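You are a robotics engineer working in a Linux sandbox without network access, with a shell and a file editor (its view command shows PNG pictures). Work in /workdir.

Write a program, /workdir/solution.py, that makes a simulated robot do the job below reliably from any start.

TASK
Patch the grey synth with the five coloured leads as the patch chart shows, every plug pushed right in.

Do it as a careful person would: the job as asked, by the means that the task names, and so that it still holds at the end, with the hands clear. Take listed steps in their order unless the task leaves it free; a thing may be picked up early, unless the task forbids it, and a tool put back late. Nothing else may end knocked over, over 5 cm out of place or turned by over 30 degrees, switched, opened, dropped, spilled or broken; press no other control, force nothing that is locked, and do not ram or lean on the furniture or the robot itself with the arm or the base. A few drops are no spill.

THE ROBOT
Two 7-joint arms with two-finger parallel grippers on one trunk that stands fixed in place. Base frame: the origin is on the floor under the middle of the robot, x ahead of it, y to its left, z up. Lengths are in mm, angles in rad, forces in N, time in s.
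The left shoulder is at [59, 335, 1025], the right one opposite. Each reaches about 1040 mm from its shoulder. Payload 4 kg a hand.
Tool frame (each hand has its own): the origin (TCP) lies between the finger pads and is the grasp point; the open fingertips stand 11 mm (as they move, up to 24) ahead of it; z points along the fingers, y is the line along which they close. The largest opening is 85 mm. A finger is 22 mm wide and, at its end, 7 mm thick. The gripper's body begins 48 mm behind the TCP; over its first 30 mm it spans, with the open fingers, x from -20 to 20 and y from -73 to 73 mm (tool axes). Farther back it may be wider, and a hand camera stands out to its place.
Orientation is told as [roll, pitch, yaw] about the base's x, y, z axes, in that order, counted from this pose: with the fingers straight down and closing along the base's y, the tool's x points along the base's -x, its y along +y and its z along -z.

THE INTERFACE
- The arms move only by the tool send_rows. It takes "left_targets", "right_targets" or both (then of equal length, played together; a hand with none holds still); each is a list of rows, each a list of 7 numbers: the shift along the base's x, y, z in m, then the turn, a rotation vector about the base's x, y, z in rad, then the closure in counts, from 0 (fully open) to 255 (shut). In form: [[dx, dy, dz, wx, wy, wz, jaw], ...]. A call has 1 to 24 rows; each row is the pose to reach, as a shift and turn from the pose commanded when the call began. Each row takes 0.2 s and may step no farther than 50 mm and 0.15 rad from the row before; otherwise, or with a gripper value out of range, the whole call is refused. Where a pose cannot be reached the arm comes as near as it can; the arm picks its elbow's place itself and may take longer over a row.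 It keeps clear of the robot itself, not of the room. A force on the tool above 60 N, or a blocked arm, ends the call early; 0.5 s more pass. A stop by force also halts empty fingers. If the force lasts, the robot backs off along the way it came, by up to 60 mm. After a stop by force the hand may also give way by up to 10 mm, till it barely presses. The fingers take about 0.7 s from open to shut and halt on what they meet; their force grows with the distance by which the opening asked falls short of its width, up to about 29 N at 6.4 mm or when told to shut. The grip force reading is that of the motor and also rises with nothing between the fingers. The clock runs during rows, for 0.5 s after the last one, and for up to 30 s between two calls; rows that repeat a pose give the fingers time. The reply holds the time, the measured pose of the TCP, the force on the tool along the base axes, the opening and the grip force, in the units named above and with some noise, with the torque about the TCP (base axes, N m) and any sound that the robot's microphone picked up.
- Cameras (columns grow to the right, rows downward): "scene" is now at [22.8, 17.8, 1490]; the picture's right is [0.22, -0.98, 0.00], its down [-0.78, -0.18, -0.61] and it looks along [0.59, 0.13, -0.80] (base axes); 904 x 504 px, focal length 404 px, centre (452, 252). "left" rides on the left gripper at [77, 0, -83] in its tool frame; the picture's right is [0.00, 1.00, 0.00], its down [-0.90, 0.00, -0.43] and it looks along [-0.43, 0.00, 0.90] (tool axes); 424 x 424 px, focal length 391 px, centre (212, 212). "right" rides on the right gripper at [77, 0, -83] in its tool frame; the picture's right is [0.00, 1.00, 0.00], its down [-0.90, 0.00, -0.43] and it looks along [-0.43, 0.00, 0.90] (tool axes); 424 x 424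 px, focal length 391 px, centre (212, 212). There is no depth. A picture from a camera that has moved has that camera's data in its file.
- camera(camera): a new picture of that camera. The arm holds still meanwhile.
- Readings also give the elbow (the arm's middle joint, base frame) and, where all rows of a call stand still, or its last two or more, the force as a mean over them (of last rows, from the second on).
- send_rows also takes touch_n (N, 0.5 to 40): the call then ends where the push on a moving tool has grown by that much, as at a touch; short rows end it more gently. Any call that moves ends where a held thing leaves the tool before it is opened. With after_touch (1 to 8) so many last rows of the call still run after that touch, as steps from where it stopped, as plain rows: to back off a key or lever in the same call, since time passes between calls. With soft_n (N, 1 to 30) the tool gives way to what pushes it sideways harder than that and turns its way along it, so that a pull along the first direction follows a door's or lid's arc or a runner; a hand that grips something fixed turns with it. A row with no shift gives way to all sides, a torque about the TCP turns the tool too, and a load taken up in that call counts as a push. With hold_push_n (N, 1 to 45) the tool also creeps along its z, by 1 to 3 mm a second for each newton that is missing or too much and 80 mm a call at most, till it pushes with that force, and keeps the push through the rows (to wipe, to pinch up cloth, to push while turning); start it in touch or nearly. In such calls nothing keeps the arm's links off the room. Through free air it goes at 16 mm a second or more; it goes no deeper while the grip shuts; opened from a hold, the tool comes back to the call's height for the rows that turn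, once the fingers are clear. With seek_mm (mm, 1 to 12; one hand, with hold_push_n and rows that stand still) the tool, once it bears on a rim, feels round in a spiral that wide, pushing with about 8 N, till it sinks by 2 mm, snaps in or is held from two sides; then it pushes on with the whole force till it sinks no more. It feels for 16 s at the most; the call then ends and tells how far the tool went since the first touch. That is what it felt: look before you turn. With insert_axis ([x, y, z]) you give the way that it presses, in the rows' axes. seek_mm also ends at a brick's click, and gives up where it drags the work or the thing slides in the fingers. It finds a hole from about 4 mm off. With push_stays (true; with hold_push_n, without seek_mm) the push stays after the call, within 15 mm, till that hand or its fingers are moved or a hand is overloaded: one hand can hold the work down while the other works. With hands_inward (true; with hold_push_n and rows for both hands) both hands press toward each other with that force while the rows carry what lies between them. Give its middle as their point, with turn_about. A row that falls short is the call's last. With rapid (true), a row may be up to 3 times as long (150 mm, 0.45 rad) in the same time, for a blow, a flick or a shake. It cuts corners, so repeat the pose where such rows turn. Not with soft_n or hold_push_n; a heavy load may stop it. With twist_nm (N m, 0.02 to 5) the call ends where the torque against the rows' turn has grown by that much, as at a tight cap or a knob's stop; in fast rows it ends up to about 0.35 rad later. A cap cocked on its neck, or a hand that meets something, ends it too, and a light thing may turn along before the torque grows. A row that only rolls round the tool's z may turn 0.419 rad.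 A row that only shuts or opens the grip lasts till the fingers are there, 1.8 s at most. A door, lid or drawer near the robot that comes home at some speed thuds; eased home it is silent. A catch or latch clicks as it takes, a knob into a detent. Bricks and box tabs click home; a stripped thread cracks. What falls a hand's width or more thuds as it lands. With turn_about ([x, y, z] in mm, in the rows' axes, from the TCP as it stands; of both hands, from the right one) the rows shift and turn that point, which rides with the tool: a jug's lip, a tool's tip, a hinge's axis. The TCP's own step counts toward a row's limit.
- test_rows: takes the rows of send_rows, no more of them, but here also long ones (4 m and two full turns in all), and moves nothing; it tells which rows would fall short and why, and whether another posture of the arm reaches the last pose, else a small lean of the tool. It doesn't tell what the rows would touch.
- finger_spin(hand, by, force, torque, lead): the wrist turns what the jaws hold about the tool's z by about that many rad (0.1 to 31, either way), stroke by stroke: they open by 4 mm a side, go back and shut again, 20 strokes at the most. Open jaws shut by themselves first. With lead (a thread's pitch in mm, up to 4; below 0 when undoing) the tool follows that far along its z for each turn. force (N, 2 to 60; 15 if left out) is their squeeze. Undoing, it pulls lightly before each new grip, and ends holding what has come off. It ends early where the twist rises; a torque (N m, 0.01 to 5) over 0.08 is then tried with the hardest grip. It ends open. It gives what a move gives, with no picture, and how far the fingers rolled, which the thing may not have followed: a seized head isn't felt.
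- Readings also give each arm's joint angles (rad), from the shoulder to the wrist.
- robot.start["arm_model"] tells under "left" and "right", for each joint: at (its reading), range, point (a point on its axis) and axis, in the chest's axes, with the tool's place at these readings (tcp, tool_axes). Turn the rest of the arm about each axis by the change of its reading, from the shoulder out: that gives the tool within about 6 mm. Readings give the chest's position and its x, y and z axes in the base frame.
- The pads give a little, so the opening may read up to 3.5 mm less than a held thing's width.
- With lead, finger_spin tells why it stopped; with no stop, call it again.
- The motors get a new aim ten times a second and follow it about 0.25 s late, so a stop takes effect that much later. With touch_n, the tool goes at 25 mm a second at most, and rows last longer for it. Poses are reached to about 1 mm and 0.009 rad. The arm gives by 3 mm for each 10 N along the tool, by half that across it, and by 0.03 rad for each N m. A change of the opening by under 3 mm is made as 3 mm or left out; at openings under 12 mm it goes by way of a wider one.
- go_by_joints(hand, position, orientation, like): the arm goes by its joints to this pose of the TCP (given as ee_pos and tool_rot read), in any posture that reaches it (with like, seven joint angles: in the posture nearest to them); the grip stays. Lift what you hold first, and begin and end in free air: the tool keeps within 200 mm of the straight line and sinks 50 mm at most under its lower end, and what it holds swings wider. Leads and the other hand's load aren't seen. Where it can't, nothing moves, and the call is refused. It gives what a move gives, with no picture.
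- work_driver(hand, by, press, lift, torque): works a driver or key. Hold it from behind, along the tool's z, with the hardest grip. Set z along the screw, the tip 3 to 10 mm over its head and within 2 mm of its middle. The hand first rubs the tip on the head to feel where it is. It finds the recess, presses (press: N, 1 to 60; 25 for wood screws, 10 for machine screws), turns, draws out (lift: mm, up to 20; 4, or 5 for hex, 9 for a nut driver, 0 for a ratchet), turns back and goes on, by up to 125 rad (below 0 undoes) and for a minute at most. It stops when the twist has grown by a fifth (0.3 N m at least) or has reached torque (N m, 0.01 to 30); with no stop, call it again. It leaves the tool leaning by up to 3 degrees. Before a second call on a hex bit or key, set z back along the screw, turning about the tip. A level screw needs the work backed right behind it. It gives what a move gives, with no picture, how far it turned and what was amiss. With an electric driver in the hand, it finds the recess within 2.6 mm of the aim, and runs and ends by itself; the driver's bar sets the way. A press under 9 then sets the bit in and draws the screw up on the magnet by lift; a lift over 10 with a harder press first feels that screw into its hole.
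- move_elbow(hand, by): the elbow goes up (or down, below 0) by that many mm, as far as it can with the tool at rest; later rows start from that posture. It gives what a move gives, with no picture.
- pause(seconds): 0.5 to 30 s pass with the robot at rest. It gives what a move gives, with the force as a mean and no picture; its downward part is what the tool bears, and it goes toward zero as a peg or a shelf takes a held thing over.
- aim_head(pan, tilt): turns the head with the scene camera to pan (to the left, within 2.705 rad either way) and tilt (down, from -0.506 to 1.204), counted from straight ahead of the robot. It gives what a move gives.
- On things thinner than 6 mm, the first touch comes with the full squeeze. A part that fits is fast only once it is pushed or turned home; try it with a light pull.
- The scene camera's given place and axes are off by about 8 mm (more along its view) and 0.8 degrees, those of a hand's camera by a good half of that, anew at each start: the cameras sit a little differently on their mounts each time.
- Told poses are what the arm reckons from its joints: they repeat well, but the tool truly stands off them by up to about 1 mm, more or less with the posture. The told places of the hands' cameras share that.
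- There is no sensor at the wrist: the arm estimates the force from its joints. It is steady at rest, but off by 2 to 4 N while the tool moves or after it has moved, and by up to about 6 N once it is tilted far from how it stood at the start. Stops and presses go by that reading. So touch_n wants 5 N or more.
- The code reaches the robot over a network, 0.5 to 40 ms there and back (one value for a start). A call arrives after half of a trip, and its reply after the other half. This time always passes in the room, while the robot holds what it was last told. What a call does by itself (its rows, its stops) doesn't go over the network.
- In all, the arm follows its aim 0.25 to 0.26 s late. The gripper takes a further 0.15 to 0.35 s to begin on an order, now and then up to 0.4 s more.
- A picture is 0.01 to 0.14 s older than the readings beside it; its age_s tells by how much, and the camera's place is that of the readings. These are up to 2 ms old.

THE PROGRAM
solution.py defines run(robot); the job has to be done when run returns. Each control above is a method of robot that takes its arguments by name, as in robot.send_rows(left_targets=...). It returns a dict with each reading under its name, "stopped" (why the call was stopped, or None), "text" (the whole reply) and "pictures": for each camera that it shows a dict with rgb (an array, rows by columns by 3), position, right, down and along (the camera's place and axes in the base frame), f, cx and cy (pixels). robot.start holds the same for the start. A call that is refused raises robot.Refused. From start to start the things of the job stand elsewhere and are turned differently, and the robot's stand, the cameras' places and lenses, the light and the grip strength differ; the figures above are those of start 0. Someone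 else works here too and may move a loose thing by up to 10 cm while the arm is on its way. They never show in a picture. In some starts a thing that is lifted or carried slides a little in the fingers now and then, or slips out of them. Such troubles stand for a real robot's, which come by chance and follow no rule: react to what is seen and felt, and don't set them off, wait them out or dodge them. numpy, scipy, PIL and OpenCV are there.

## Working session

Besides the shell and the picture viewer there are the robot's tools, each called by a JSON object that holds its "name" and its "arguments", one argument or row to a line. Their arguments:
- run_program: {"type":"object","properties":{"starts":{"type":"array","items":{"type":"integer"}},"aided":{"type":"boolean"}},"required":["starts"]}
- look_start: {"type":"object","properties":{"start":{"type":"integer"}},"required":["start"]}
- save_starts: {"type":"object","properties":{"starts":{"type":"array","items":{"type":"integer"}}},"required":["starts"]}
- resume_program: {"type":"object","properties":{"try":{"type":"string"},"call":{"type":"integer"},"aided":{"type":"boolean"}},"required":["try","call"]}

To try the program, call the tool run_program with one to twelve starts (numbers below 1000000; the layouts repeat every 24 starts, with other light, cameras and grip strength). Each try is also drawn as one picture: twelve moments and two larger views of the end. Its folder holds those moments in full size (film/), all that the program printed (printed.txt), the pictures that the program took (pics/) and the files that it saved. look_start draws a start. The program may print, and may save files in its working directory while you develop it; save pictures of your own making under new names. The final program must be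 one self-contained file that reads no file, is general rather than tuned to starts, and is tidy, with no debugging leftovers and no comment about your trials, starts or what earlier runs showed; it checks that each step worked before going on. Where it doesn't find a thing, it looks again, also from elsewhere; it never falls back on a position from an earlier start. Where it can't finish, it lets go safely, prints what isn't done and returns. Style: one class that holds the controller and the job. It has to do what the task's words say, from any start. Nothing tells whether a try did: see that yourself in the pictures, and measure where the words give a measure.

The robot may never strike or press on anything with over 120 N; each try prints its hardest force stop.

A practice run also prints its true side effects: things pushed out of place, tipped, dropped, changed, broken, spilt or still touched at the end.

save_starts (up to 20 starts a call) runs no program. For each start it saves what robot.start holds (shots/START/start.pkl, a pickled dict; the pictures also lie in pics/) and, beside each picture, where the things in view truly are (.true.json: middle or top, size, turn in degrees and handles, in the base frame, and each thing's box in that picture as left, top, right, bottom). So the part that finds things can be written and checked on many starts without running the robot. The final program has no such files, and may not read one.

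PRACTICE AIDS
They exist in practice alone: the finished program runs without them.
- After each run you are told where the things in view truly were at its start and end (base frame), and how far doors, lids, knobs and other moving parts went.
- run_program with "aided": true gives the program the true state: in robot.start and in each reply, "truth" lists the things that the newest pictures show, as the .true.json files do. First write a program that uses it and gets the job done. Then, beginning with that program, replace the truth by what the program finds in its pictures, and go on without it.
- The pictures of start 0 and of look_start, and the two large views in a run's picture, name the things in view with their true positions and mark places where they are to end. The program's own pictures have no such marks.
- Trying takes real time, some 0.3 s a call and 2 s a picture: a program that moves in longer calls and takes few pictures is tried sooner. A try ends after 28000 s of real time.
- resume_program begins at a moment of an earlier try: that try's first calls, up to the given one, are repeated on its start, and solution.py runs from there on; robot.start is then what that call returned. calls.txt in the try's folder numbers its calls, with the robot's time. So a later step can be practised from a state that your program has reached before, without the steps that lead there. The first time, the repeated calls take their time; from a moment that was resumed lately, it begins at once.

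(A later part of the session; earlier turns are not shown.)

```bash
cd /workdir && cat lg.sh && W=170 sh lg.sh 018 8 21
```

```text
# usage: lg.sh RUN [starts...]  short digest
r=$1; shift
for s in "$@"; do echo "#### $r $s"; grep -v -E " push|down|plan cost|loose|close|shut 1[12]| front .*True| probe 0.0 0.0 0 . *[45]|\] elbow" runs/${r}_start$s/log.txt | sed -e "s/{'red.*//" -e 's/  */ /g' -e 's/left hand out of reach, approached as far as the arm can/REACH/' -e 's/ (1 is at the shoulder)//' -e 's/the force on the tool changed by as much as was asked; the commanded pose now li/TOUCH/' -e 's/landing None//' | cut -c1-${W:-170}; done
#### 018 8
[18] panel [700.12 152.81 -0.23] [ 1.39 -2.43 -6.12 -0. 0.01 0.01] 44 wall 541 edge 388 
[24] == blue 11 (199, 72, -2) room 32 landing [242. 105. 360.]
[58] == blue 3 (201, 188, -92) room 73 
[90] == green 10 (-189, 78, -14) room 38 landing [204. 105. 360.]
[125] == green 5 (161, 188, -93) room 33 
[155] == yellow lay []
[157] pinch at (120, 198, 13) (119, 200, 7)
[164] pinch 2.9
[164] lane [ 30. 150. 340.] [290. 150. 14.]
[178] == yellow 4 (183, 102, 76) room 45 landing [222. 105. 360.]
[212] == yellow 7 (173, 184, -108) room 100 
[235] NOT ARRIVED [688.6 261.2 920. -0.23 0. 0.25] [686.2 260.2 913.8 -0.23 -0. 0.24] [-0.36 0.91 -0.98 1.28 -2.31 -1.1 2.74] [364.1, 453.9, 1288.1]
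[243] no jacks seen
 [244] stopped in row 10 (left hand): the arm was blocked (upper arm on something outside); the commanded pose is now ['the left upper arm leant on something, up to 41 N'
[244] NOT ARRIVED [621.73 282.38 831.84 -0.23 0. 0.78] [619.3 273.1 837.9 -0.22 0.01 0.77] [-0.48 0.81 -0.73 2.17 -0.52 -0.55 0.92] [323.8, 475.9, 1319.1]
 [250] stopped in row 9 (left hand): the arm was blocked (upper arm on something outside); the commanded pose is now ['the left upper arm leant on something, up to 34 N',
[250] NOT ARRIVED [ 360 340 1120 0 0 0] [ 436.1 232.1 1016.5 -0.09 0.01 0.3 ] [-0.89 0.5 -1.67 1.95 -2.36 -1.1 2.18] [175.2, 489.9, 1397.0]
 [251] ['the left upper arm leant on something, up to 13 N']
 [253] ['the left upper arm leant on something, up to 10 N']
[269] inspect b11:-0.4 b3:-0.5 g10:-0.5 g5:-0.6 y4:0.2 y7:0.0
[275] == red 9 (-78, 164, 22) room 36 landing [166. 105. 360.]
[303] probe 0 0 0.0 [ 5.23 -0.14 -0.19] [-5.8 0.4 0.2] roll -0.52
[314] probe 0 0 0.1 [ 6.07 -0.55 -0.62] [-2.7 1.2 -1.8] roll -0.52
[322] probe 0 0 -0.1 [ 6.13 -0.39 -0.02] [-2.8 0.4 -1.4] roll -0.52
[331] probe 0 0 0.2 [ 6.22 -0.46 0.38] [-3.7 2. 0.6] roll -0.52
[340] probe 0 0 0.3 [ 7.24 0.32 -0.15] [-1.4 -0.9 0.1] roll -0.52
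[360] no jacks seen
[367] inspect b11:-2.3 b3:-3.2 g10:-3.3 g5:-1.9 y4:-2.1 y7:-4.7
[373] == red 9 (130, 192, -61) room 48 landing [166. 105. 360.]
[390] front False tilt 0.26 width 12.0
[406] inspect b11:-1.8 b3:-2.8 g10:-3.3 g5:-1.5 y4:-1.5 y7:-4.1
[412] == red lay []
[414] pinch at (8, 207, 109) (8, 207, 109)
[419] pinch 1.9
[419] lane [ 60. 150. 340.] [320. 150. 14.]
[437] == white lay []
[439] pinch at (67, 197, 19) (67, 197, 19)
[446] pinch 2.9
[446] lane [-120. 210. 340.] [140. 210. 14.]
 [449] stopped in row 14 (left hand): the arm was blocked (upper arm on something outside); the commanded pose is now ['the left upper arm leant on something, up to 90 N'
[449] NOT ARRIVED [ 559.7 352.27 1070. -0.34 0. 0.5 ] [ 553.8 321.58 1080.18 -0.31 0.05 0.5 ] [-1.17 0.4 -1.5 1.7 -2.63 -0.94 3.03] [112.0, 480.0, 1414.9]
[449] stalled [0.1 2.5 0.2] 2.9
 [450] ['heard: thud']
[454] NOT ARRIVED [ 542.8 324.3 1100.5 -0.31 0. 0.5 ] [ 542.8 324.3 1100.5 -0.31 0.05 0.5 ] [-1.17 0.4 -1.5 1.7 -2.63 -0.94 3.03] [112.0, 480.9, 1413.8]
[457] NOT ARRIVED [ 542.8 324.3 1100.5 -0.31 0. 0.5 ] [ 542.8 324.3 1100.5 -0.31 0.05 0.5 ] [-1.17 0.4 -1.5 1.7 -2.63 -0.94 3.03] [112.0, 480.9, 1413.8]
[460] NOT ARRIVED [ 542.8 324.3 1100.5 -0.31 0. 0.5 ] [ 542.8 324.3 1100.5 -0.31 0.05 0.5 ] [-1.17 0.4 -1.5 1.7 -2.63 -0.94 3.03] [112.0, 480.9, 1413.8]
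[461] NOT ARRIVED [769.32 417.69 949.71 0. 0. 0.52] [ 542.8 324.3 1100.5 -0.31 0.05 0.5 ] [-1.17 0.4 -1.5 1.7 -2.63 -0.94 3.03] [112.0, 480.9, 1413.8]
[466] == white lay []
[469] NOT ARRIVED [422.28 368.56 855.63 -0.31 0. 0.35] [438.4 327.7 864.3 -0.29 -0.01 0.36] [-0.64 0.37 -0.66 2.32 -2.62 -0.2 2.99] [175.9, 424.9, 1418.0]
[470] pinch at (-91, 301, 1) (-62, 280, 25)
[475] pinch 7.6
[475] lane [-150. 210. 340.] [110. 210. 14.]
 [479] stopped in row 4 (left hand): the arm was blocked (upper arm on something outside); the commanded pose is now ['the left upper arm leant on something, up to 57 N',
[479] NOT ARRIVED [ 569.69 380.56 1070. -0.34 0. 0.5 ] [ 511.89 348.38 1083.95 -0.12 0.03 0.5 ] [-1.46 0.36 -1.74 1.79 -2.62 -0.95 2.85] [63.0, 472.1, 1420.9]
[479] stalled [0.2 1.2 0.3] 7.6
 [480] ['heard: thud']
 [484] stopped in row 3 (left hand): the arm was blocked (upper arm on something outside); the commanded pose is now ['the left upper arm leant on something, up to 42 N',
[484] NOT ARRIVED [606.23 316.21 899.71 0. 0. 0.52] [ 528.5 341.9 1055. -0.09 0.02 0.5 ] [-1.19 0.38 -1.47 1.86 -2.52 -0.81 2.72] [105.0, 471.9, 1419.2]
[489] == red 9 (152, 150, 106) room 83 landing [166. 105. 360.]
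[505] front False tilt 0.26 width 12.0
[521] inspect b11:-1.1 b3:-1.0 g10:-1.2 g5:-1.2 y4:-0.5 y7:-0.2
[527] == red 9 (141, 178, 83) room 22 landing [180. 105. 360.]
[556] probe 0 0 0.1 [ 4.29 0.31 -1.05] [-4.2 0.6 -0.1] roll -0.52
[563] probe 0 0 0.0 [ 4.54 0.09 -0.96] [-4.2 1.8 0.4] roll -0.52
[571] probe 0 0 0.2 [ 3.33 0.03 -0.76] [-6.5 1.4 3.6] roll -0.52
[578] probe 0 0 -0.1 [ 4.27 0.11 -1.44] [-5.1 1.3 0.5] roll -0.52
[590] probe 0 0 0.3 [ 7.18 -0.64 1.12] [-1. 0.3 2.6] roll -0.52
[613] no jacks seen
 [614] stopped in row 5 (left hand): the arm was blocked (upper arm on something outside); the commanded pose is now ['the left upper arm leant on something, up to 27 N',
[614] NOT ARRIVED [658.76 308.14 831.84 -0.36 0. 0.78] [663.1 326.2 874.2 -0.27 0. 0.7 ] [-0.57 0.72 -0.67 1.94 -1.1 -0.16 1.59] [287.1, 484.1, 1343.2]
 [616] ['the left upper arm leant on something, up to 11 N']
[641] NOT ARRIVED [679.51 312.48 831.84 -0.42 0. 0.78] [662.1 272.1 831.6 -0.37 0. 0.78] [ 2.79 -0.75 2.81 2.04 0.45 -0.34 0.07] [334.9, 411.1, 1334.1]
[646] inspect b11:-0.8 b3:-0.8 g10:-0.9 g5:-1.0 y4:-0.5 y7:0.0
 [647] ['REACH: row 5 (row 5: joint 1 at its end; short by 40.0 m']
[647] NOT ARRIVED [421.61 0.8 989.71 0. 0. 0.52] [475.5 33.9 938.3 -0.14 -0.01 0.61] [ 3.05 -0.88 1.65 2.06 -1.55 -1.34 1.26] [380.9, 346.0, 1297.1]
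 [655] ['the left upper arm leant on something, up to 26 N']
 [656] ['the left upper arm leant on something, up to 27 N']
[656] NOT ARRIVED [643.97 430.6 989.71 0. 0. 0.52] [616.5 395.7 989.3 0. -0. 0.52] [ 2.34 -0.43 2.33 1.8 -2.66 -0.55 2.91] [190.1, 440.8, 1408.9]
[657] == red 9 (193, 130, 67) room 53 landing [181. 75. 360.]
 [658] ['REACH: row 8 (row 8: joint 1 at its end; short by 8.0 mm']
[658] NOT ARRIVED [501.54 16.49 855.63 0.74 0. 0.35] [526.4 99.8 884.9 0.58 -0. 0.39] [ 3.06 -1.19 1.59 1.72 -1.64 -1.72 0.95] [447.0, 349.9, 1189.1]
 [661] ['REACH: row 1 (row 1: joint 1 at its end; short by 19.0 m']
[661] NOT ARRIVED [527.98 41.42 776.34 0.77 0. 0.26] [526.4 99.8 885. 0.59 0. 0.39] [ 3.06 -1.18 1.59 1.72 -1.64 -1.72 0.95] [447.0, 348.0, 1189.9]
[661] shut None
 [663] ['REACH: row 2 (row 2: joint 1 at its end; short by 17.0 m']
[663] NOT ARRIVED [545.68 32.52 989.71 0. 0. 0.52] [530.7 89.6 932.4 0.49 -0.01 0.4 ] [ 3.06 -1.08 1.58 1.68 -1.7 -1.7 1.09] [427.1, 348.1, 1229.9]
[672] == red 9 (160, 179, 68) room 52 landing [150. 105. 360.]
 [673] ['REACH: row 9 (row 9: joint 1 at its end; short by 13.0 m']
[673] NOT ARRIVED [470.38 66.85 855.63 0.76 0. 0.35] [500.8 107.7 872.9 0.67 -0. 0.38] [ 3.06 -1.15 1.65 1.79 -1.7 -1.67 0.81] [440.8, 347.8, 1204.1]
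 [679] ['REACH: row 1 (row 1: joint 1 at its end; short by 6.0 mm']
[679] NOT ARRIVED [496.88 91.78 756.34 0.75 0. 0.26] [497.4 94. 776.7 0.75 -0. 0.26] [ 3.06 -1.38 1.67 1.77 -1.57 -1.63 0.71] [471.0, 351.1, 1113.0]
[679] shut None
 [680] ['REACH: row 1 (row 1: joint 1 at its end; short by 10.0 m']
[680] NOT ARRIVED [480.97 78.83 920. 0.75 0. 0.26] [494.9 93.7 788.6 0.75 -0. 0.26] [ 3.06 -1.38 1.63 1.77 -1.58 -1.67 0.71] [470.9, 351.9, 1112.1]
 [681] ['REACH: row 1 (row 1: joint 1 at its end; short by 10.0 m']
[681] NOT ARRIVED [480.69 80.57 920. 0.75 0. 0.26] [493.9 92.3 797.9 0.76 -0. 0.26] [ 3.06 -1.36 1.62 1.77 -1.6 -1.68 0.71] [470.1, 349.9, 1119.1]
 [682] ['REACH: row 1 (row 1: joint 1 at its end; short by 12.0 m']
[682] NOT ARRIVED [481.48 80.62 920. 0.76 0. 0.26] [492.5 92.5 808.4 0.76 -0. 0.26] [ 3.06 -1.32 1.63 1.77 -1.64 -1.66 0.71] [466.1, 350.0, 1133.9]
 [683] ['REACH: row 1 (row 1: joint 1 at its end; short by 20.0 m']
[683] NOT ARRIVED [545.68 32.52 989.71 0. 0. 0.52] [494.5 92.1 813.3 0.75 -0. 0.27] [ 3.06 -1.31 1.63 1.76 -1.64 -1.66 0.72] [465.0, 350.0, 1137.9]
[692] == red 9 (193, 131, 67) room 51 landing [150. 105. 360.]
 [693] ['REACH: row 8 (row 8: joint 1 at its end; short by 12.0 m']
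[693] NOT ARRIVED [500.33 17.17 855.63 0.75 0. 0.35] [546. 99.3 885.9 0.58 -0. 0.39] [ 3.06 -1.15 1.65 1.67 -1.65 -1.66 1.01] [441.1, 348.8, 1202.0]
 [696] ['REACH: row 1 (row 1: joint 1 at its end; short by 15.0 m']
[696] NOT ARRIVED [527.57 41.09 776.34 0.74 0. 0.26] [545.9 99.3 885.7 0.59 -0. 0.39] [ 3.06 -1.17 1.63 1.66 -1.64 -1.68 1. ] [444.0, 348.8, 1195.9]
[696] shut None
 [698] ['REACH: row 1 (row 1: joint 1 at its end; short by 7.0 mm']
[698] NOT ARRIVED [545.68 32.52 989.71 0. 0. 0.52] [545.7 93.4 928. 0.53 -0. 0.4 ] [ 3.06 -1.06 1.64 1.63 -1.72 -1.66 1.11] [425.0, 347.1, 1233.9]
[709] == red lay []
 [710] ['REACH: row 10 (row 10: joint 1 at its end; short by 20.0']
[710] NOT ARRIVED [421.92 45.16 855.63 0.42 0. 0.35] [459.6 90.4 874.8 0.37 -0. 0.37] [ 3.06 -1.12 1.59 1.96 -1.68 -1.61 0.92] [436.1, 350.1, 1213.2]
[711] pinch at (207, 202, 48) (211, 205, 48)
[718] pinch 2.9
[718] lane [ 30. 150. 340.] [290. 150. 14.]
 [726] ['REACH: row 3 (row 3: joint 1 at its end; short by 8.0 mm']
[726] NOT ARRIVED [475.41 -33.9 744. -0.42 0. 0.01] [500.91 19.54 817.07 -0.42 0. 0.12] [ 3.06 -1.27 1.59 1.64 -1.75 -1.48 2. ] [459.9, 350.9, 1154.0]
[726] stalled [0. 1. 1.7] 2.9
 [730] ['REACH: row 4 (row 4: joint 1 at its end; short by 18.0 m']
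[730] NOT ARRIVED [421.61 0.8 989.71 0. 0. 0.52] [459.7 12.8 956.2 -0.2 -0.01 0.32] [ 3.06 -0.94 1.56 1.77 -1.87 -1.43 1.64] [395.1, 346.0, 1278.9]
 [738] stopped in row 6 (left hand): the arm was blocked (upper arm on something outside); the commanded pose is now ['the left upper arm leant on something, up to 44 N',
[738] NOT ARRIVED [643.97 430.6 989.71 0. 0. 0.52] [619.3 400.7 993.8 -0. 0.02 0.52] [ 2.24 -0.5 2.13 1.78 -2.44 -0.63 2.73] [193.3, 474.0, 1396.9]
[739] == white 13 (-57, 290, 75) room 47 landing [-70. 105. 360.]
 [750] stopped in row 15 (left hand): the arm was blocked (upper arm on something outside); the commanded pose is now ['the left upper arm leant on something, up to 58 N'
[750] NOT ARRIVED [ 507.35 360.44 1090. 0. 0. 0.5 ] [ 508.13 353.53 1009.16 0.26 0.02 0.44] [ 1.82 -0.38 1.4 2.05 -2.32 -0.95 2.09] [107.9, 471.1, 1418.8]
[750] stalled [0.7 0.8 1.1] 12.0
[765] == red 9 (104, 174, 76) room 36 landing [150. 105. 360.]
 [766] ['REACH: row 1 (row 1: joint 1 at its end; short by 10.0 m']
[766] NOT ARRIVED [503.15 111.45 855.63 0.9 0. 0.35] [543.5 39.2 982.1 0.05 -0. 0.51] [ 3.06 -0.96 1.57 1.69 -1.67 -1.54 1.47] [401.9, 346.0, 1270.0]
[786] stalled [0. 1.4 0.5] 11.5
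[787] NOT ARRIVED [737.3 223.1 808.83 -0.42 -0.52 0.26] [697.18 214.25 835.6 -0.43 0. 0.61] [ 2.82 -0.73 2.65 1.88 -2.05 -0.07 2.53] [327.9, 401.9, 1341.1]
 [794] ['REACH: row 4 (row 4: joint 1 at its end; short by 14.0 m']
[794] NOT ARRIVED [546.62 31.76 989.71 0. 0. 0.52] [521.6 91.6 943.3 0.59 -0. 0.35] [ 3.06 -1.04 1.6 1.61 -1.8 -1.7 1.04] [418.8, 347.0, 1244.0]
 [811] ['REACH: row 6 (row 6: joint 1 at its end; short by 7.0 mm']
[811] NOT ARRIVED [422.6 -0.14 989.71 0. 0. 0.52] [436.8 43.4 989.9 0. 0. 0.52] [ 3.06 -0.68 1.64 1.94 -1.88 -1.35 1.31] [321.1, 338.7, 1355.1]
[812] == white 13 (-39, 355, 149) room 46 landing [-71. 105. 360.]
 [813] ['REACH: row 1 (row 1: joint 1 at its end; short by 7.0 mm']
[813] NOT ARRIVED [449.65 312.63 855.63 2.17 0. 0.35] [437.7 53.5 986.2 0.07 -0. 0.51] [ 3.06 -0.76 1.58 1.94 -1.85 -1.45 1.22] [344.0, 341.9, 1335.0]
 [828] ['REACH: row 3 (row 3: joint 3, 5 at its end; short by 9.0']
[828] stalled [-0.7 0.5 -0.5] 12.0
 [832] stopped in row 3 (left hand): TOUCH []
[832] NOT ARRIVED [409.45 371. 740. 2.17 -0. 0.26] [410.67 371.38 747.6 2.17 -0. 0.26] [ 2.75 -0.83 2.44 1.98 -2.22 -0.93 0.05] [351.9, 433.9, 1310.0]
[832] stalled [ 0.9 -0.4 1.5] 12.0
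 [837] stopped in row 16 (left hand): the arm was blocked (upper arm on something outside); the commanded pose is now ['the left upper arm leant on something, up to 72 N'
[837] NOT ARRIVED [702.61 378.27 989.71 0. 0. 0.52] [670.7 352.3 994.3 0.25 0.02 0.51] [ 2.49 -0.68 2.03 1.6 -2.05 -0.96 2.12] [274.9, 476.0, 1356.0]
[842] == white 13 (2, 289, 151) room 90 landing [-71. 105. 360.]
 [843] ['REACH: row 1 (row 1: joint 1 at its end; short by 6.0 mm']
[843] NOT ARRIVED [494.31 249.64 855.63 2.21 0. 0.35] [545.2 39.1 986.2 0.06 -0.01 0.52] [ 3.06 -0.96 1.57 1.69 -1.66 -1.55 1.47] [401.9, 346.0, 1270.0]
 [847] ['REACH: row 1 (row 1: joint 1 at its end; short by 6.0 mm']
[847] NOT ARRIVED [472.6 278.61 776.34 2.21 0. 0.26] [543.7 47.5 986.4 0.12 -0.01 0.51] [ 3.06 -0.89 1.66 1.68 -1.74 -1.47 1.44] [382.1, 344.1, 1296.0]
[847] shut None
[858] == white 13 (1, 290, 152) room 91 landing [-71. 105. 360.]
[872] == white lay []
[879] NOT ARRIVED [481.4 273.36 855.63 -0.73 0. 0.35] [490.7 239.1 874.9 -0.63 0. 0.37] [ 2.47 -0.54 2.2 2.16 -2.43 -0.39 3.02] [235.2, 449.9, 1389.0]
[880] pinch at (20, 230, -18) (39, 237, -30)
 [882] stopped in row 8 (left hand): the arm was blocked; the commanded pose is now the measured one ['the left upper arm leant on something, up to 48 N', 'stopped in row
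[882] NOT ARRIVED [500. 230. 774.3 -0.94 0. 0. ] [501.6 225.9 858.5 -0.96 0.02 0. ] [ 2.63 -0.93 1.88 1.8 -2.15 -1.19 3.02] [358.1, 482.0, 1281.1]
[882] pinch 13.7
 [883] stopped in row 5 (left hand): the arm was blocked (upper arm on something outside); the commanded pose is now ['the left upper arm leant on something, up to 61 N',
[883] NOT ARRIVED [501.49 225.84 920. -0.96 0. 0. ] [502.3 218.3 908.8 -0.98 0.04 0.01] [ 2.62 -0.89 1.77 1.75 -2.19 -1.3 3.05] [345.1, 480.9, 1296.0]
[886] NOT ARRIVED [502.3 218.3 920. -0.98 0. 0.01] [502.4 218.4 908.8 -0.98 0.04 0.01] [ 2.62 -0.89 1.77 1.75 -2.19 -1.3 3.05] [345.1, 480.9, 1296.0]
[889] NOT ARRIVED [502.4 218.4 920. -0.98 0. 0.01] [502.4 218.3 908.8 -0.98 0.04 0.01] [ 2.62 -0.89 1.77 1.75 -2.19 -1.3 3.05] [345.1, 480.9, 1296.0]
[890] NOT ARRIVED [644.27 430.6 989.71 0. 0. 0.52] [502.4 218.4 908.8 -0.98 0.04 0.01] [ 2.62 -0.89 1.77 1.75 -2.19 -1.3 3.05] [345.1, 480.9, 1296.0]
[892] NOT ARRIVED [506.08 258.38 989.71 0. 0. 0.52] [502.4 218.4 908.8 -0.98 0.04 0.01] [ 2.62 -0.89 1.77 1.75 -2.19 -1.3 3.05] [345.1, 480.9, 1296.0]
 [894] ['REACH: row 10 (row 10: joint 1 at its end; short by 7.0 ']
[894] NOT ARRIVED [422.6 -0.14 989.71 0. 0. 0.52] [432.4 25.7 980.6 -0.12 0. 0.46] [ 3.06 -0.71 1.64 1.92 -1.91 -1.3 1.45] [330.9, 339.8, 1346.8]
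[895] no jacks seen
[908] inspect b11:-0.6 b3:-0.6 g10:-0.8 g5:-0.9 y4:-0.3 y7:-0.1
 [909] ['REACH: row 3 (row 3: joint 1 at its end; short by 8.0 mm']
[909] NOT ARRIVED [590.16 -64.19 949.71 0. 0. 0.52] [588. 7.4 898.7 -0.19 0. 0.63] [ 3.06 -1.18 1.64 1.81 -1.3 -1.41 1.54] [447.1, 350.1, 1190.1]
[920] no jacks seen
 [923] ['the left upper arm leant on something, up to 51 N']
 [927] ['REACH: row 1 (row 1: joint 1, 7 at its end; short by 29.']
[927] NOT ARRIVED [583.23 98.46 831.84 -0.42 0. 0.78] [629.7 200.2 833. -0.43 -0.01 0.78] [ 3.05 -0.7 2.97 2.11 -2.67 0.43 3.06] [331.0, 336.1, 1347.3]
[928] inspect b11:-0.5 b3:-0.3 g10:-0.6 g5:-0.8 y4:0.0 y7:0.0
[934] == red lay []
[936] pinch at (146, 212, 0) (109, 207, -12)
[942] pinch 2.9
[942] lane [ 60. 150. 340.] [320. 150. 14.]
 [947] stopped in row 1 (left hand): the arm was blocked (upper arm on something outside); the commanded pose is now ['the left upper arm leant on something, up to 44 N',
[947] NOT ARRIVED [464.4 -61.82 744. -0.42 0. -0. ] [ 567.86 169.48 1078.05 -0.44 0.02 0.51] [ 2.35 -0.59 1.5 1.67 -2.29 -1.09 2.61] [228.0, 483.0, 1379.0]
[947] stalled [-0.9 1.1 -0.4] 2.9
 [948] ['heard: thud, thud']
 [953] stopped in row 8 (left hand): the arm was blocked (upper arm on something outside); the commanded pose is now ['the left upper arm leant on something, up to 75 N',
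[953] NOT ARRIVED [703.25 378.38 989.71 0. 0. 0.52] [ 679.8 339.6 1022.1 -0.09 0.02 0.54] [ 2.41 -0.61 2.08 1.58 -2.33 -0.79 2.67] [246.9, 476.8, 1373.0]
[958] == red lay []
[960] pinch at (75, 166, 36) (71, 161, 42)
[967] pinch 6.0
[967] lane [ 60. 150. 340.] [320. 150. 14.]
 [973] ['REACH: row 1 (row 1: joint 1 at its end; short by 16.0 m']
[973] NOT ARRIVED [464.4 -61.82 744. -0.42 0. 0. ] [499.21 12.55 846.31 -0.42 -0. 0.16] [ 3.06 -1.21 1.58 1.66 -1.78 -1.47 1.98] [451.0, 349.9, 1179.9]
[973] stalled [0.3 1.5 2.1] 6.0
 [974] ['heard: thud']
 [977] ['REACH: row 3 (row 3: joint 1 at its end; short by 15.0 m']
[977] NOT ARRIVED [422.92 0.2 989.71 0. 0. 0.52] [471.1 9.9 944.6 -0.27 -0. 0.29] [ 3.06 -0.97 1.58 1.73 -1.88 -1.41 1.76] [403.0, 347.1, 1268.0]
[988] == white lay []
[989] NOT ARRIVED [431.21 337.49 855.63 -0.94 0. 0.35] [644.9 430. 989.9 0. 0. 0.52] [ 2.33 -0.51 2.35 1.69 -2.65 -0.59 2.97] [210.0, 464.0, 1395.1]
[990] pinch at (-9, 306, -30) (-9, 306, -30)
[992] NOT ARRIVED [457. 302. 774.3 -0.94 0. 0. ] [644.9 429.9 989.9 0. 0. 0.52] [ 2.33 -0.51 2.34 1.69 -2.65 -0.59 2.97] [210.0, 464.0, 1395.1]
[992] pinch 13.2
 [995] stopped in row 3 (left hand): the arm was blocked; the commanded pose is now the measured one ['the left upper arm leant on something, up to 18 N', 'stopped in row
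[995] NOT ARRIVED [804.96 409.29 949.71 0. 0. 0.52] [703.5 424.7 978.5 -0. 0.01 0.52] [ 2.43 -0.66 2.32 1.51 -2.48 -0.68 2.86] [262.1, 483.8, 1361.2]
 [997] ['the left upper arm leant on something, up to 10 N']
 [999] ['REACH: row 4 (row 4: joint 1 at its end; short by 18.0 m']
[999] NOT ARRIVED [591.11 -64.7 949.71 0. 0. 0.52] [622.4 35. 949.1 0. -0. 0.52] [ 3.06 -1.13 1.58 1.54 -1.5 -1.52 1.67] [436.8, 348.0, 1211.0]
[1000] == red 9 (109, 114, 114) room 19 landing [-178. 105. 360.]
 [1001] ['REACH: row 1 (row 1: joint 1 at its end; short by 8.0 mm']
[1001] NOT ARRIVED [584.02 71.63 855.63 1.57 0. 0.35] [623.3 36.2 949.8 0.01 -0.01 0.52] [ 3.06 -1.13 1.58 1.54 -1.5 -1.51 1.65] [436.9, 350.2, 1210.9]
 [1004] ['REACH: row 1 (row 1: joint 1 at its end; short by 5.0 mm']
[1004] NOT ARRIVED [584.36 107.33 776.34 1.59 0. 0.26] [622.7 36.8 949.2 0.02 -0.01 0.52] [ 3.06 -1.13 1.58 1.54 -1.5 -1.52 1.64] [436.9, 348.8, 1210.8]
[1004] shut None
[1015] == red 9 (109, 113, 114) room 23 landing [150. 105. 360.]
 [1016] ['REACH: row 10 (row 10: joint 1 at its end; short by 24.0']
[1016] NOT ARRIVED [584.29 71.63 855.63 1.57 0. 0.35] [618.7 162.5 895.5 1.11 -0. 0.4 ] [ 3.06 -1.27 1.58 1.3 -1.56 -1.9 0.87] [460.0, 350.9, 1153.9]
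 [1019] ['REACH: row 1 (row 1: joint 1 at its end; short by 12.0 m']
[1019] NOT ARRIVED [584.36 108.58 776.34 1.59 0. 0.26] [617.8 162.5 895.7 1.12 -0. 0.4 ] [ 3.06 -1.27 1.59 1.3 -1.56 -1.91 0.85] [460.0, 349.9, 1154.0]
[1019] shut None
 [1020] ['REACH: row 2 (row 2: joint 1 at its end; short by 12.0 m']
[1020] NOT ARRIVED [617.8 162.5 920. 1.12 0. 0.4 ] [618.4 164.4 908. 1.13 -0. 0.39] [ 3.06 -1.25 1.57 1.28 -1.58 -1.92 0.87] [458.0, 351.0, 1160.9]
 [1022] ['REACH: row 1 (row 1: joint 1 at its end; short by 18.0 m']
[1022] NOT ARRIVED [546.97 32. 989.71 0. 0. 0.52] [618.7 166.2 919.8 1.14 -0.01 0.38] [ 3.06 -1.17 1.69 1.26 -1.69 -1.83 0.89] [444.1, 350.0, 1196.0]
[1031] == white lay []
 [1033] stopped in row 3 (left hand): the arm was blocked (upper arm on something outside); the commanded pose is now ['the left upper arm leant on something, up to 45 N'
[1033] NOT ARRIVED [457.21 303.49 855.63 -0.94 0. 0.35] [629.6 340.6 951.5 -0.29 0.01 0.47] [ 2.38 -0.59 2.21 1.76 -2.54 -0.6 3.04] [237.1, 478.8, 1377.1]
[1034] pinch at (12, 269, -30) (12, 269, -30)
[1036] NOT ARRIVED [483. 268. 774.3 -0.94 0. 0. ] [629.4 340.7 951.5 -0.29 0.01 0.47] [ 2.38 -0.59 2.21 1.76 -2.54 -0.6 3.04] [237.1, 478.8, 1377.1]
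[1036] pinch 13.7
[1039] NOT ARRIVED [629.4 340.7 951.5 -0.29 0. 0.47] [629.4 340.7 951.5 -0.29 0.01 0.47] [ 2.38 -0.59 2.21 1.76 -2.54 -0.6 3.04] [237.1, 478.8, 1377.1]
[1042] NOT ARRIVED [629.4 340.7 951.5 -0.29 0. 0.47] [629.4 340.7 951.5 -0.29 0.01 0.47] [ 2.38 -0.59 2.21 1.76 -2.54 -0.6 3.04] [237.1, 478.8, 1377.1]
[1045] NOT ARRIVED [629.4 340.7 951.5 -0.29 0. 0.47] [629.4 340.7 951.5 -0.29 0.01 0.47] [ 2.38 -0.59 2.21 1.76 -2.54 -0.6 3.04] [237.1, 478.8, 1377.1]
[1048] NOT ARRIVED [629.4 340.7 951.5 -0.29 0. 0.47] [629.4 340.7 951.5 -0.29 0.01 0.47] [ 2.38 -0.59 2.21 1.76 -2.54 -0.6 3.04] [237.1, 478.8, 1377.1]
[1051] NOT ARRIVED [629.4 340.7 951.5 -0.29 0. 0.47] [629.4 340.7 951.5 -0.29 0.01 0.47] [ 2.38 -0.59 2.21 1.76 -2.54 -0.6 3.04] [237.1, 478.8, 1377.1]
[1054] NOT ARRIVED [629.4 340.7 951.5 -0.29 0. 0.47] [629.4 340.7 951.5 -0.29 0.01 0.47] [ 2.38 -0.59 2.21 1.76 -2.54 -0.6 3.04] [237.1, 478.8, 1377.1]
[1055] end 1911.4 real 1802 elbow -51 6
#### 018 21
[9] NOT ARRIVED [566.51 241.19 956.84 -0.35 0. 0.78] [544.2 252.2 974.9 -0.31 0. 0.69] [-0.26 0.21 -0.37 2.18 -0.64 0.12 0.84] [140.1, 358.0, 1437.0]
[26] panel [701.42 205.57 -0.35] [-1.67 -1.17 6.86 0. 0.01 0. ] 43 wall 534 edge 401 
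[32] == green 5 (-98, 182, 8) room 35 landing [-128. 105. 360.]
[65] == green 10 (-64, 191, 96) room 39 
[94] == blue 11 (255, 28, -2) room 32 landing [-146. 105. 360.]
[130] == blue 3 (-145, 171, 92) room 100 
[161] == yellow 4 (136, 59, 34) room 34 landing [-151. 105. 360.]
[195] == yellow 7 (-110, 187, 94) room 81 
[223] == white 13 (104, 82, 33) room 20 landing [-86. 105. 360.]
[257] == white 6 (-56, 187, 89) room 31 
[285] probe 0 0 0.1 [6.94 0.65 1.2 ] [ 0. 1. -1.3] roll 0.0
[295] probe 0 0 0.0 [ 6.55 -0.32 0.74] [-0.3 0.6 -1.3] roll 0.0
[306] probe 0 0 0.2 [7.26 0.11 0.92] [-0.7 2.3 0.7] roll 0.0
[317] probe 0 0 -0.1 [ 6.99 -0.08 0.2 ] [ 2.2 -1.2 -1.2] roll 0.0
[325] probe 0 0 0.3 [6.71 0.23 0.36] [ 1.5 -0.4 1.3] roll 0.0
[344] no jacks seen
[368] NOT ARRIVED [602.08 228.02 831.84 -0.64 0. 0.78] [607.7 246.1 831.9 -0.51 0. 0.78] [-0.29 0.71 -0.3 2.15 0.61 -0.42 -0.01] [319.9, 413.1, 1345.0]
[379] inspect g5:-1.5 g10:-0.4 b11:-0.6 b3:-0.8 y4:-0.9 y7:-0.7 w13:-3.3
[385] == white 6 (-69, 191, 96) room 25 
[417] == red lay []
[419] pinch at (24, 201, 16) (23, 198, 16)
[424] pinch 2.9
[424] lane [ 30. 150. 340.] [290. 150. 14.]
[438] == red 9 (283, 103, 6) room 100 landing [165. 105. 360.]
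[472] == red 0 (125, 188, -95) room 37 
[497] NOT ARRIVED [636.52 333.62 831.84 -0.28 0. 0.78] [656.6 331.5 853.4 -0.28 -0. 0.64] [-0.43 0.69 -0.43 1.92 -0.7 -0.01 1.15] [299.2, 444.9, 1352.1]
[499] NOT ARRIVED [606.02 227.93 831.84 -0.28 0. 0.78] [656.6 331.5 853.4 -0.28 -0. 0.64] [-0.43 0.69 -0.43 1.92 -0.7 -0.01 1.15] [299.2, 444.9, 1352.1]
[502] inspect g5:-1.3 g10:nan b11:nan b3:nan y4:nan y7:-0.5 w13:-3.4 w6:3.5 r9:-0.5 r0:-0.9
 [508] stopped in row 7 (left hand): the arm was blocked (upper arm on something outside); the commanded pose is now ['the left upper arm leant on something, up to 28 N',
[508] NOT ARRIVED [648.76 405.71 989.71 0. 0. 0.52] [646.1 399.7 990.9 -0. 0. 0.52] [-0.74 0.56 -0.9 1.66 -2.44 -0.67 2.72] [217.0, 484.9, 1383.9]
[509] == yellow lay [7]
 [510] ['the left upper arm leant on something, up to 14 N']
[514] pull 13.904537710451468 [ 4.9 -1.1 -0.3]
[515] pull 10.704157949123045 [ 6.7 -1.3 0.5]
[516] pull 5.995746753590979 [ 1.8 -0.1 0.2]
 [517] ['heard: pop']
[517] pull 2.176898306674622 [-0.9 -1. 1.6]
[518] pull -0.21278690569145722 [ 0.9 -0.4 0.7]
[519] pull -3.8252282536468094 [-0.3 -1. 0.7]
[520] pull -6.269987913530214 [ 0. -0.9 0.7]
[521] pull -9.70452990593698 [0.4 0.5 1.9]
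[522] lane [ 30. 150. 340.] [290. 150. 14.]
 [523] stopped in row 20 (left hand): the force on the tool changed by as much as was asked; the commanded pose now l []
[523] NOT ARRIVED [ 633.17 298.61 1090. 0. 0. 0.5 ] [ 638.28 296.21 1065.13 -0.02 0.04 0.49] [-0.52 0.42 -0.92 1.49 -2.55 -0.97 2.66] [201.1, 419.0, 1411.0]
[523] stalled [ 3.6 -3.5 -5.5] 12.0
[532] inspect g5:-1.2 w13:-3.3 w6:3.0 r9:-0.7 r0:-1.0
[551] inspect g5:-5.1 w13:-8.4 w6:1.1 r9:-1.6 r0:-0.3
[557] == green lay [5]
[562] pull 13.267293392302811 [ 4.7 -0.6 0. ]
[563] pull 10.972802460600079 [ 7.2 -1. -0.7]
[564] pull 5.232776669350525 [ 2.3 1.5 -0.3]
 [565] ['heard: pop']
[565] pull 1.4493251217872198 [-2.4 1.4 0.3]
[566] pull -1.3266892679494262 [-2.3 -0.5 0.4]
[567] pull -3.9228339297080574 [-0.9 -0.6 0. ]
[568] pull -8.098405920894187 [-0.1 0.5 -1. ]
[569] pull -10.790787182792767 [-1.9 1.1 -0.7]
[570] lane [ 90. 180. 340.] [-170. 180. 14.]
 [571] stopped in row 14 (left hand): the force on the tool changed by as much as was asked; the commanded pose now l []
[571] NOT ARRIVED [ 595.28 158.99 1090. 0. 0. 0.5 ] [ 608.38 156.57 1034.03 -0.07 0. 0.45] [-0.17 0.45 -0.84 1.51 -2.48 -0.99 2.38] [234.8, 368.0, 1405.9]
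[571] stalled [ 4.7 -1.6 -6.4] 12.0
 [572] ['heard: thud']
[580] inspect w13:-4.1 w6:4.1 r9:-0.6 r0:-1.0
[599] inspect w13:-10.2 w6:0.5 r9:-2.6 r0:9.0
[610] NOT ARRIVED [636.4 325.23 831.84 -0.25 0. 0.78] [705.5 321.2 920.4 -0.24 0. 0.26] [-0.37 0.84 -0.73 1.23 -2.55 -1.01 3.01] [346.9, 448.0, 1309.0]
[615] inspect w13:-4.9 w6:3.7 r9:-0.7 r0:-0.3
 [620] stopped in row 8 (left hand): the arm was blocked (upper arm on something outside); the commanded pose is now ['the left upper arm leant on something, up to 37 N',
[620] NOT ARRIVED [736.69 424.18 949.71 0. 0. 0.52] [732.1 410. 952.4 -0.01 0.01 0.52] [-0.53 0.73 -0.69 1.42 -2.47 -0.66 2.81] [295.0, 477.1, 1341.0]
[624] end 1144.3 real 1134 elbow -49 4
```

```bash
cd /workdir && cat src/c_see.py src/d_map.py
```

```text
    # ------------------------------------------------------------------ pictures

    def look(self, camera='left'):
        """A new picture, with its colour cast taken out."""
        picture = self.robot.camera(camera=camera)['pictures'][camera]
        rgb = np.asarray(picture['rgb'], np.float32)
        grey = rgb.mean(2)
        neutral = (grey > 40) & (grey < 235) & (np.ptp(rgb, axis=2) < 0.25 * grey)
        if neutral.sum() > 500:
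            rgb = rgb / np.median(rgb[neutral] / grey[neutral][:, None], 0)
        return SimpleNamespace(
            rgb=cv2.GaussianBlur(rgb, (0, 0), 0.6), on_hand=camera == 'left', tool=self.tool(),
            place=np.array(picture['position'], float), f=picture['f'],
            axes=np.array([picture['right'], picture['down'], picture['along']], float).T,
            centre=np.array([picture['cx'], picture['cy']]) - 0.5)

    def look_from(self, *stations):
        """Pictures with the hand's camera at each station (x, y, z, yaw, tilt)."""
        self.jaw, views = OPEN, []
        for station in stations:
            self.travel(camera_pose(*station), rest=3)
            views.append(self.look())
        return views

    def project(self, view, points):
        seen = (points - view.place) @ view.axes
        if view.on_hand:
            seen = (seen - self.mount[:3]) @ Rotation.from_rotvec(self.mount[3:]).as_matrix()
        return view.centre + view.f * seen[..., :2] / np.maximum(seen[..., 2:], 1)

    # ------------------------------------------------------------------ the synth

    def at(self, places):
        """Base coordinates of places (u, d, h)."""
        x, y, yaw = self.panel
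        return [x, y, TABLE] + np.asarray(places, float) @ [ahead(yaw - np.pi / 2), -ahead(yaw), UP]

    def local(self, points):
        """The places (u, d, h) of points in base coordinates."""
        x, y, yaw = self.panel
        return (np.asarray(points, float) - [x, y, TABLE]) @ np.transpose([ahead(yaw - np.pi / 2), -ahead(yaw), UP])

    def best_pose(self, view, parts, poses):
        """The pose (x, y, yaw) at which a model fits a view best, and its score.

        Each part is a set of points (ahead, left, height), an image and the weight of its mean at these points.
        """
        scores = np.concatenate([
            sum(weight * sample(image, self.project(view, placed(points + TABLE * UP, some))).mean(1)
                for points, image, weight in parts)
            for some in np.array_split(poses, 1 + len(poses) // 10000)])
        return poses[scores.argmax()], scores.max()

    def match_synth(self, view, poses):
        """Fits a grey box with brown cheeks to a view, starting from the best of the poses given."""
        red, green, blue = cv2.split(view.rgb)
        warm = (red - blue) / (red + blue + 20)
        brown = np.clip(warm / 0.2, 0, 1) * np.clip((red - green) / (red + green + 20) / 0.08, 0, 1)
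        cheeks = np.r_[grid(np.linspace(5, 90, 7), (-154, 154), [100]), grid([-1], (-154, 154), np.linspace(10, 90, 7))]
        beside = np.r_[grid((15, 45, 80), (-140, 140), [97]), grid([0], (-140, 140), (20, 50, 80))]
        lid = grid((8, 30, 88), np.linspace(-135, 135, 10), [97])
        parts = (cheeks, brown, 1), (beside, brown, -0.7), (lid, np.clip(-warm / 0.06, -1, 1), 0.4)
        rough, _ = self.best_pose(view, parts, poses)
        return self.best_pose(view, parts, rough + grid(span(16, 2), span(8, 1), span(0.1, 0.01)))

    def read_chart(self, view):
        """Which jacks the chart's drawing of the panel joins by each colour; None if it doesn't read clearly."""
        def drawn(places):
            down = CHART_SCALE * (JACKS[0, 2] - places[:, 2])
            return np.c_[-down * np.sin(CHART_LEAN), -CHART_SCALE * places[:, 0], CHART_HEIGHT - down * np.cos(CHART_LEAN)]
        fits, _, saturation = tints(view.rgb)
        grey = view.rgb.mean(2)
        light = grey / cv2.medianBlur(np.clip(grey, 1, 255).astype(np.uint8), 41)
        marked = np.maximum.reduce([*fits.values(), np.clip(2.2 - 2.5 * light, 0, 1)])
        bluish = np.clip((view.rgb[..., 2] - view.rgb[..., 0]) / (grey + 10) / 0.15, 0, 1) * (1 - marked)
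        dots = np.concatenate([JACKS + [u, 0, h] for u, h in ((0, 0), (3, 0), (-3, 0), (0, 3), (0, -3))])
        band, paper = grid((-138, -104, 124, 138), [0], (68, 82)), grid((-138, -124, 104, 140), [0], (30, 44))
        parts = ((drawn(dots), marked, 1), (drawn(JACKS + [19, 0, 0]), marked, -0.5),
                 (drawn(band), bluish, 0.4), (drawn(paper), bluish, -0.4))
        rough, _ = self.best_pose(view, parts, grid(np.arange(780, 1060, 8), np.arange(-100, 480, 6), span(0.42, 0.06)))
        pose, score = self.best_pose(view, parts, rough + grid(span(12, 2), span(6, 1), span(0.06, 0.015)))
        pixels = self.project(view, placed(drawn(dots) + TABLE * UP, pose)[0])
        fits['white'] = np.clip(2.5 * light - 1.6, 0, 1) * (saturation < 0.2)
        patch = {}
        for colour, fit in fits.items():
            rows = sample(fit, pixels).reshape(-1, 2, len(JACKS) // 2).mean(0)
            second, first = np.sort(rows)[:, -2:].T
            if score < 0.7 or (first < 0.4).any() or (second > first / 2).any():
                return None
            patch[colour] = (int(rows[0].argmax()), int(rows[1].argmax()) + len(JACKS) // 2)
        self.chart = pose
        return patch if len(set(sum(patch.values(), ()))) == 2 * len(patch) else None

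    def find_patch(self, overview):
        """Reads the chart until two pictures agree."""
        self.chart = self.panel + [220, 0, 0]
        readings = [self.read_chart(overview)]
        for aside, back in ((0, 330), (-70, 340), (70, 340), (-140, 360), (140, 360), (0, 300)):
            station = (self.chart[0] - back, min(self.chart[1] + aside, self.wall - 120), TABLE + 430, 0, 1.05)
            patch = self.read_chart(*self.look_from(station))
            if patch and patch in readings:
                return patch
            readings.append(patch)
        raise RuntimeError('the chart could not be read')

    def find_edges(self, view):
        """The x of the bright table's front edge and the y of its left one, where the wall is."""
        def darkest_step(xs, ys, axis, inward):
            points = grid(xs, ys, [TABLE]).reshape(len(xs), len(ys), 3)
            inside, outside = (sample(light, self.project(view, points + way * np.array(inward))) for way in (1, -1))
            return np.median(inside - outside, 1 - axis).argmax()
        light = np.log(view.rgb.mean(2) + 5)
        xs, ys = np.arange(250, self.panel[0] - 150, 2), np.arange(self.panel[1] + 200, 700, 2)
        front = xs[darkest_step(xs, self.panel[1] + span(220, 10), 0, (7, 0, 0))]
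        return np.array([front, ys[darkest_step(front + np.arange(20, 400, 10), ys, 1, (0, -7, 0))]])

    def sight_jacks(self, view, reach=4):
        """Sightings of the empty jacks that show within reach of where they are expected."""
        across, step = span(7 + reach, 0.25), 0.25
        patch = grid(across, [0], across)
        ring = np.clip((np.hypot(*np.meshgrid(span(7, step), span(7, step))) - 5.5) / 0.8 + 0.5, 0, 1)
        grey, found = view.rgb.mean(2), []
        for jack in set(range(len(JACKS))) - set(self.filled):
            pixels = self.project(view, self.at(JACKS[jack] + patch))
            if pixels.min() < 0 or pixels.max() > len(grey) - 1:
                continue
            fit = cv2.matchTemplate(sample(grey, pixels).reshape(len(across), -1), ring.astype(np.float32),
                                    cv2.TM_CCOEFF_NORMED)
            best = np.unravel_index(fit.argmax(), fit.shape)
            if fit.max() > 0.7 and 0 < min(best) and max(best) < len(fit) - 1:
                u, h = np.array(ndimage.center_of_mass(np.maximum(fit - fit.max() + 0.04, 0))) * step - reach
                found.append((view, jack, self.project(view, self.at(JACKS[jack] + [u, 0, h]))))
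        return found

    def fit_panel(self):
        """Fits the panel's pose and the camera's seat to all sightings. Gives the usual miss in pixels."""
        def misses(values):
            self.panel, self.mount = values[:3], values[3:]
            jacks = self.at(JACKS)
            return np.concatenate([self.project(view, jacks[jack]) - pixel for view, jack, pixel in self.sightings]
                                  + [self.mount / ([8] * 3 + [0.016] * 3)])
        fit = least_squares(misses, np.r_[self.panel, self.mount], loss='soft_l1',
                            x_scale=[1, 1, 0.005] + [1] * 3 + [0.005] * 3)
        return np.median(np.abs(misses(fit.x)))

    def follow_panel(self, *views):
        """Takes up small shifts of the synth. Tells whether its jacks are still about where they were."""
        sightings, before = [sighting for view in views for sighting in self.sight_jacks(view, 5)], self.panel

        def misses(panel):
            self.panel = panel
            jacks = self.at(JACKS)
            return np.concatenate([self.project(view, jacks[jack]) - pixel for view, jack, pixel in sightings]
                                  + [(panel - before) / [4, 4, 0.006]])
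        fit = least_squares(misses, before, loss='soft_l1', x_scale=[1, 1, 0.005])
        return np.median(np.abs(misses(fit.x))) < 1.5 and len(sightings) >= len(views)

    def find_panel(self):
        """Finds the synth with the head camera, then measures its jacks with the hand's. Gives the head's view."""
        anywhere = grid(np.arange(480, 880, 10), np.arange(-200, 520, 5), span(0.7, 0.07))
        for pan, hand_y in ((0.25, 340), (0.05, 340), (0.4, -100)):
            self.travel([360, hand_y, 1120, 0, 0, 0])
            self.state = self.robot.aim_head(pan=pan, tilt=0.85)
            overview = self.look('scene')
            self.panel, score = self.match_synth(overview, anywhere)
            if score < 0.5:
                continue
            rough, corner = self.panel, self.find_edges(overview)
            self.edge, self.wall = corner
            view, = self.look_from((*self.at([0, 150, 340]), rough[2], 0.78))
            self.panel, _ = self.match_synth(view, rough + grid(span(40, 4), span(40, 3), span(0.16, 0.02)))
            self.sightings = self.sight_jacks(view, 9)
            if len(self.sightings) < 2:
                continue
            self.fit_panel()
            for view in self.look_from(*[(*self.at([u, 110, 215]), self.panel[2] / 2 + turn, 0.78)
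                                         for u, turn in ((-70, 0), (0, -0.5), (0, 0.5), (70, 0))]):
                self.sightings += self.sight_jacks(view, 7)
                miss = self.fit_panel()
            if miss < 1 and len(self.sightings) > 7:
                self.edge, self.wall = corner + (self.panel - rough)[:2]
                return overview
        raise RuntimeError('the synth was not found')

    def barrel_shifts(self, view, colour, middle, axis):
        """How far along the axis a barrel's front and back show off those of a plug at middle; NaN if unseen."""
        image = np.log(view.rgb.mean(2) + 5) if colour == 'white' else tints(view.rgb)[0][colour]
        side = np.cross(axis, middle - view.place)
        axes, shifts, found = np.array([axis, side / np.linalg.norm(side)]), span(12, 0.1), []
        for end, aside in ((BARREL_FRONT, 3.8), (BARREL_BACK, 4.7)):
            slant = abs((middle - view.place) @ axis + end) / np.linalg.norm(side)
            rim = end + np.sign(end) * slant * np.sqrt(PLUG_RADIUS ** 2 - aside ** 2)
            points = middle + grid(rim + shifts, np.outer((-1, 1), aside + span(0.5, 0.5)).ravel()) @ axes
            profile = sample(image, self.project(view, points)).reshape(len(shifts), -1).mean(1)
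            fall = ndimage.gaussian_filter1d(profile, 5, order=1, mode='nearest') * -np.sign(end)
            found.append(shifts[fall.argmax()] if fall.max() > 0.004 else np.nan)
        return np.array(found)

    # ------------------------------------------------------------------ the leads on the table

    def read_map(self, layer, points):
        return sample(layer, points[..., :2] - self.map.corner)

    def draw_map(self, view, fresh=0.0):
        """Enters a view in the map where no view has looked more steeply down, and in a cone fresh wide."""
        pixels = self.project(view, self.map.points).astype(np.float32)
        rows, columns = (np.indices(view.rgb.shape[:2]) - view.centre[::-1, None, None]) / view.f
        clear = np.uint8((rows < 0.09) | (np.abs(columns) < 0.3))
        hidden = [grid((-161, 161), (3, -102), (0, 102))]
        hidden += [JACKS[jack] + grid((-8, 8), (0, 42), (-8, 8)) for jack in self.filled]
        for box in hidden:
            cv2.fillConvexPoly(clear, cv2.convexHull(np.int32(self.project(view, self.at(box)).round())), 0)
        seen = cv2.remap(clear, pixels, None, cv2.INTER_NEAREST) > 0
        rgb = cv2.remap(view.rgb, pixels, None, cv2.INTER_LINEAR, borderMode=cv2.BORDER_REPLICATE)
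        layers, hue, saturation = tints(rgb)
        layers['white'] = np.clip(3 - 10 * saturation, 0, 1) * bright_strips(
            rgb.mean(2), np.maximum.reduce([*layers.values()]), seen & (self.map.points[..., 0] > self.edge + 12))
        tan = np.uint8((saturation > 0.3) & (np.abs(hue - 28) < 13) & seen & (self.map.points[..., 0] > self.edge + 25))
        layers['foreign'] = cv2.dilate(cv2.erode(tan, np.ones((7, 7))), np.ones((35, 35)))
        slant = np.linalg.norm(self.map.points[..., :2] - view.place[:2], axis=2) / (view.place[2] - TABLE)
        better = seen & (slant < np.maximum(self.map.slant, fresh))
        self.map.slant[better] = slant[better]
        for name, layer in layers.items():
            self.map.layers.setdefault(name, np.zeros(seen.shape, np.float32))[better] = layer[better]

    def survey(self, apart, out, height):
        """Maps the table round the synth, a pixel to the mm. Tells whether the synth is where it was."""
        corner = np.round(self.panel[:2]) - [400, 450]
        x, y = np.meshgrid(np.arange(620) + corner[0], np.arange(900) + corner[1])
        self.map = SimpleNamespace(corner=corner, layers={}, slant=np.full(x.shape, np.inf),
                                   points=np.dstack([x, y, np.full(x.shape, TABLE + PLUG_RADIUS)]))
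        places = self.at([(-apart, out, height), (0, out + 30, height), (apart, out, height)])
        places[:, 1] = np.clip(places[:, 1], -150, self.wall - 110)
        views = self.look_from(*[(*place, 0, 0.52) for place in places[::1 if self.pose()[1] > self.panel[1] else -1]])
        for view in views:
            self.draw_map(view)
        return any(self.sight_jacks(view) for view in views)

    def match_plug(self, colour, poses):
        """How well a plug of that colour fits the map at each pose (x, y, yaw)."""
        barrel = grid(np.linspace(-15.5, 11.5, 10), (-4.5, -2, 0, 2, 4.5))
        tail = grid(np.arange(-40, -18, 3), [0])
        sides = grid(np.linspace(-15, 11, 8), (-7.5, 7.5))
        ends = np.r_[grid((14.5, 17, 21), (-4.5, -3, 3, 4.5)), grid((-19, -23, -27), (-6, 6))]
        return sum(weight * self.read_map(self.map.layers[colour], placed(points, poses)).mean(1)
                   for points, weight in ((barrel, 0.75), (tail, 0.25), (sides, -0.4), (ends, -0.6)))

    def loose_plugs(self, colour):
        """The plugs of that colour that the map shows on the table."""
        thick = cv2.blur(self.map.layers[colour], (9, 9)) > 0.7
        thick &= cv2.blur(self.map.layers[colour], (35, 35)) < 0.62
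        spots = self.map.points[::2, ::2, :2][thick[::2, ::2]]
        if not len(spots):
            return []
        poses = np.array([(x, y, yaw) for x, y in spots for yaw in np.arange(0, 2 * np.pi, np.pi / 15)])
        scores = np.concatenate([self.match_plug(colour, some) for some in np.array_split(poses, 1 + len(poses) // 9999)])
        plugs = []
        while len(plugs) < 2 - list(self.filled.values()).count(colour) and scores.max() > 0.35:
            pose = poses[scores.argmax()]
            for size in (1, 0.25):
                trials = pose + size * grid(span(3, 1), span(3, 1), span(0.16, 0.04))
                fits = self.match_plug(colour, trials)
                pose = trials[fits.argmax()]
            along, aside = relative(poses, pose)
            scores[(np.abs(along) < 25) & (np.abs(aside) < 9)] = 0
            if fits.max() > 0.5:
                plugs.append(SimpleNamespace(colour=colour, pose=pose, score=fits.max()))
        return plugs

    def mapped_points(self, colour):
        """The x and y of points on the lead of that colour."""
        mask = cv2.morphologyEx(np.uint8(self.map.layers[colour] > 0.45), cv2.MORPH_OPEN, np.ones((2, 2)))
        _, labels, stats, _ = cv2.connectedComponentsWithStats(mask)
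        solid = (mask > 0) & (stats[labels, cv2.CC_STAT_AREA] > 30) & (self.map.points[..., 0] > self.edge + 10)
        return self.map.points[::2, ::2, :2][solid[::2, ::2]]

    def cord_pieces(self, colour):
        """Poses (x, y, yaw) on straight pieces of the cord of that colour, each in one of its two directions."""
        line, sides = grid(span(12, 3), [0]), grid(span(12, 4), (-4.5, 4.5))
        spots = self.mapped_points(colour)
        poses = np.array([(x, y, yaw) for x, y in spots for yaw in span(np.pi / 2, np.pi / 30)[1:]]).reshape(-1, 3)
        fits = sum(weight * self.read_map(self.map.layers[colour], placed(points, poses)).mean(1)
                   for points, weight in ((line, 1), (sides, -1)))
        pieces = []
        while fits.max(initial=0) > 0.55:
            pieces.append(poses[fits.argmax()])
            fits[np.linalg.norm(poses[:, :2] - pieces[-1][:2], axis=1) < 7] = 0
        return pieces
```

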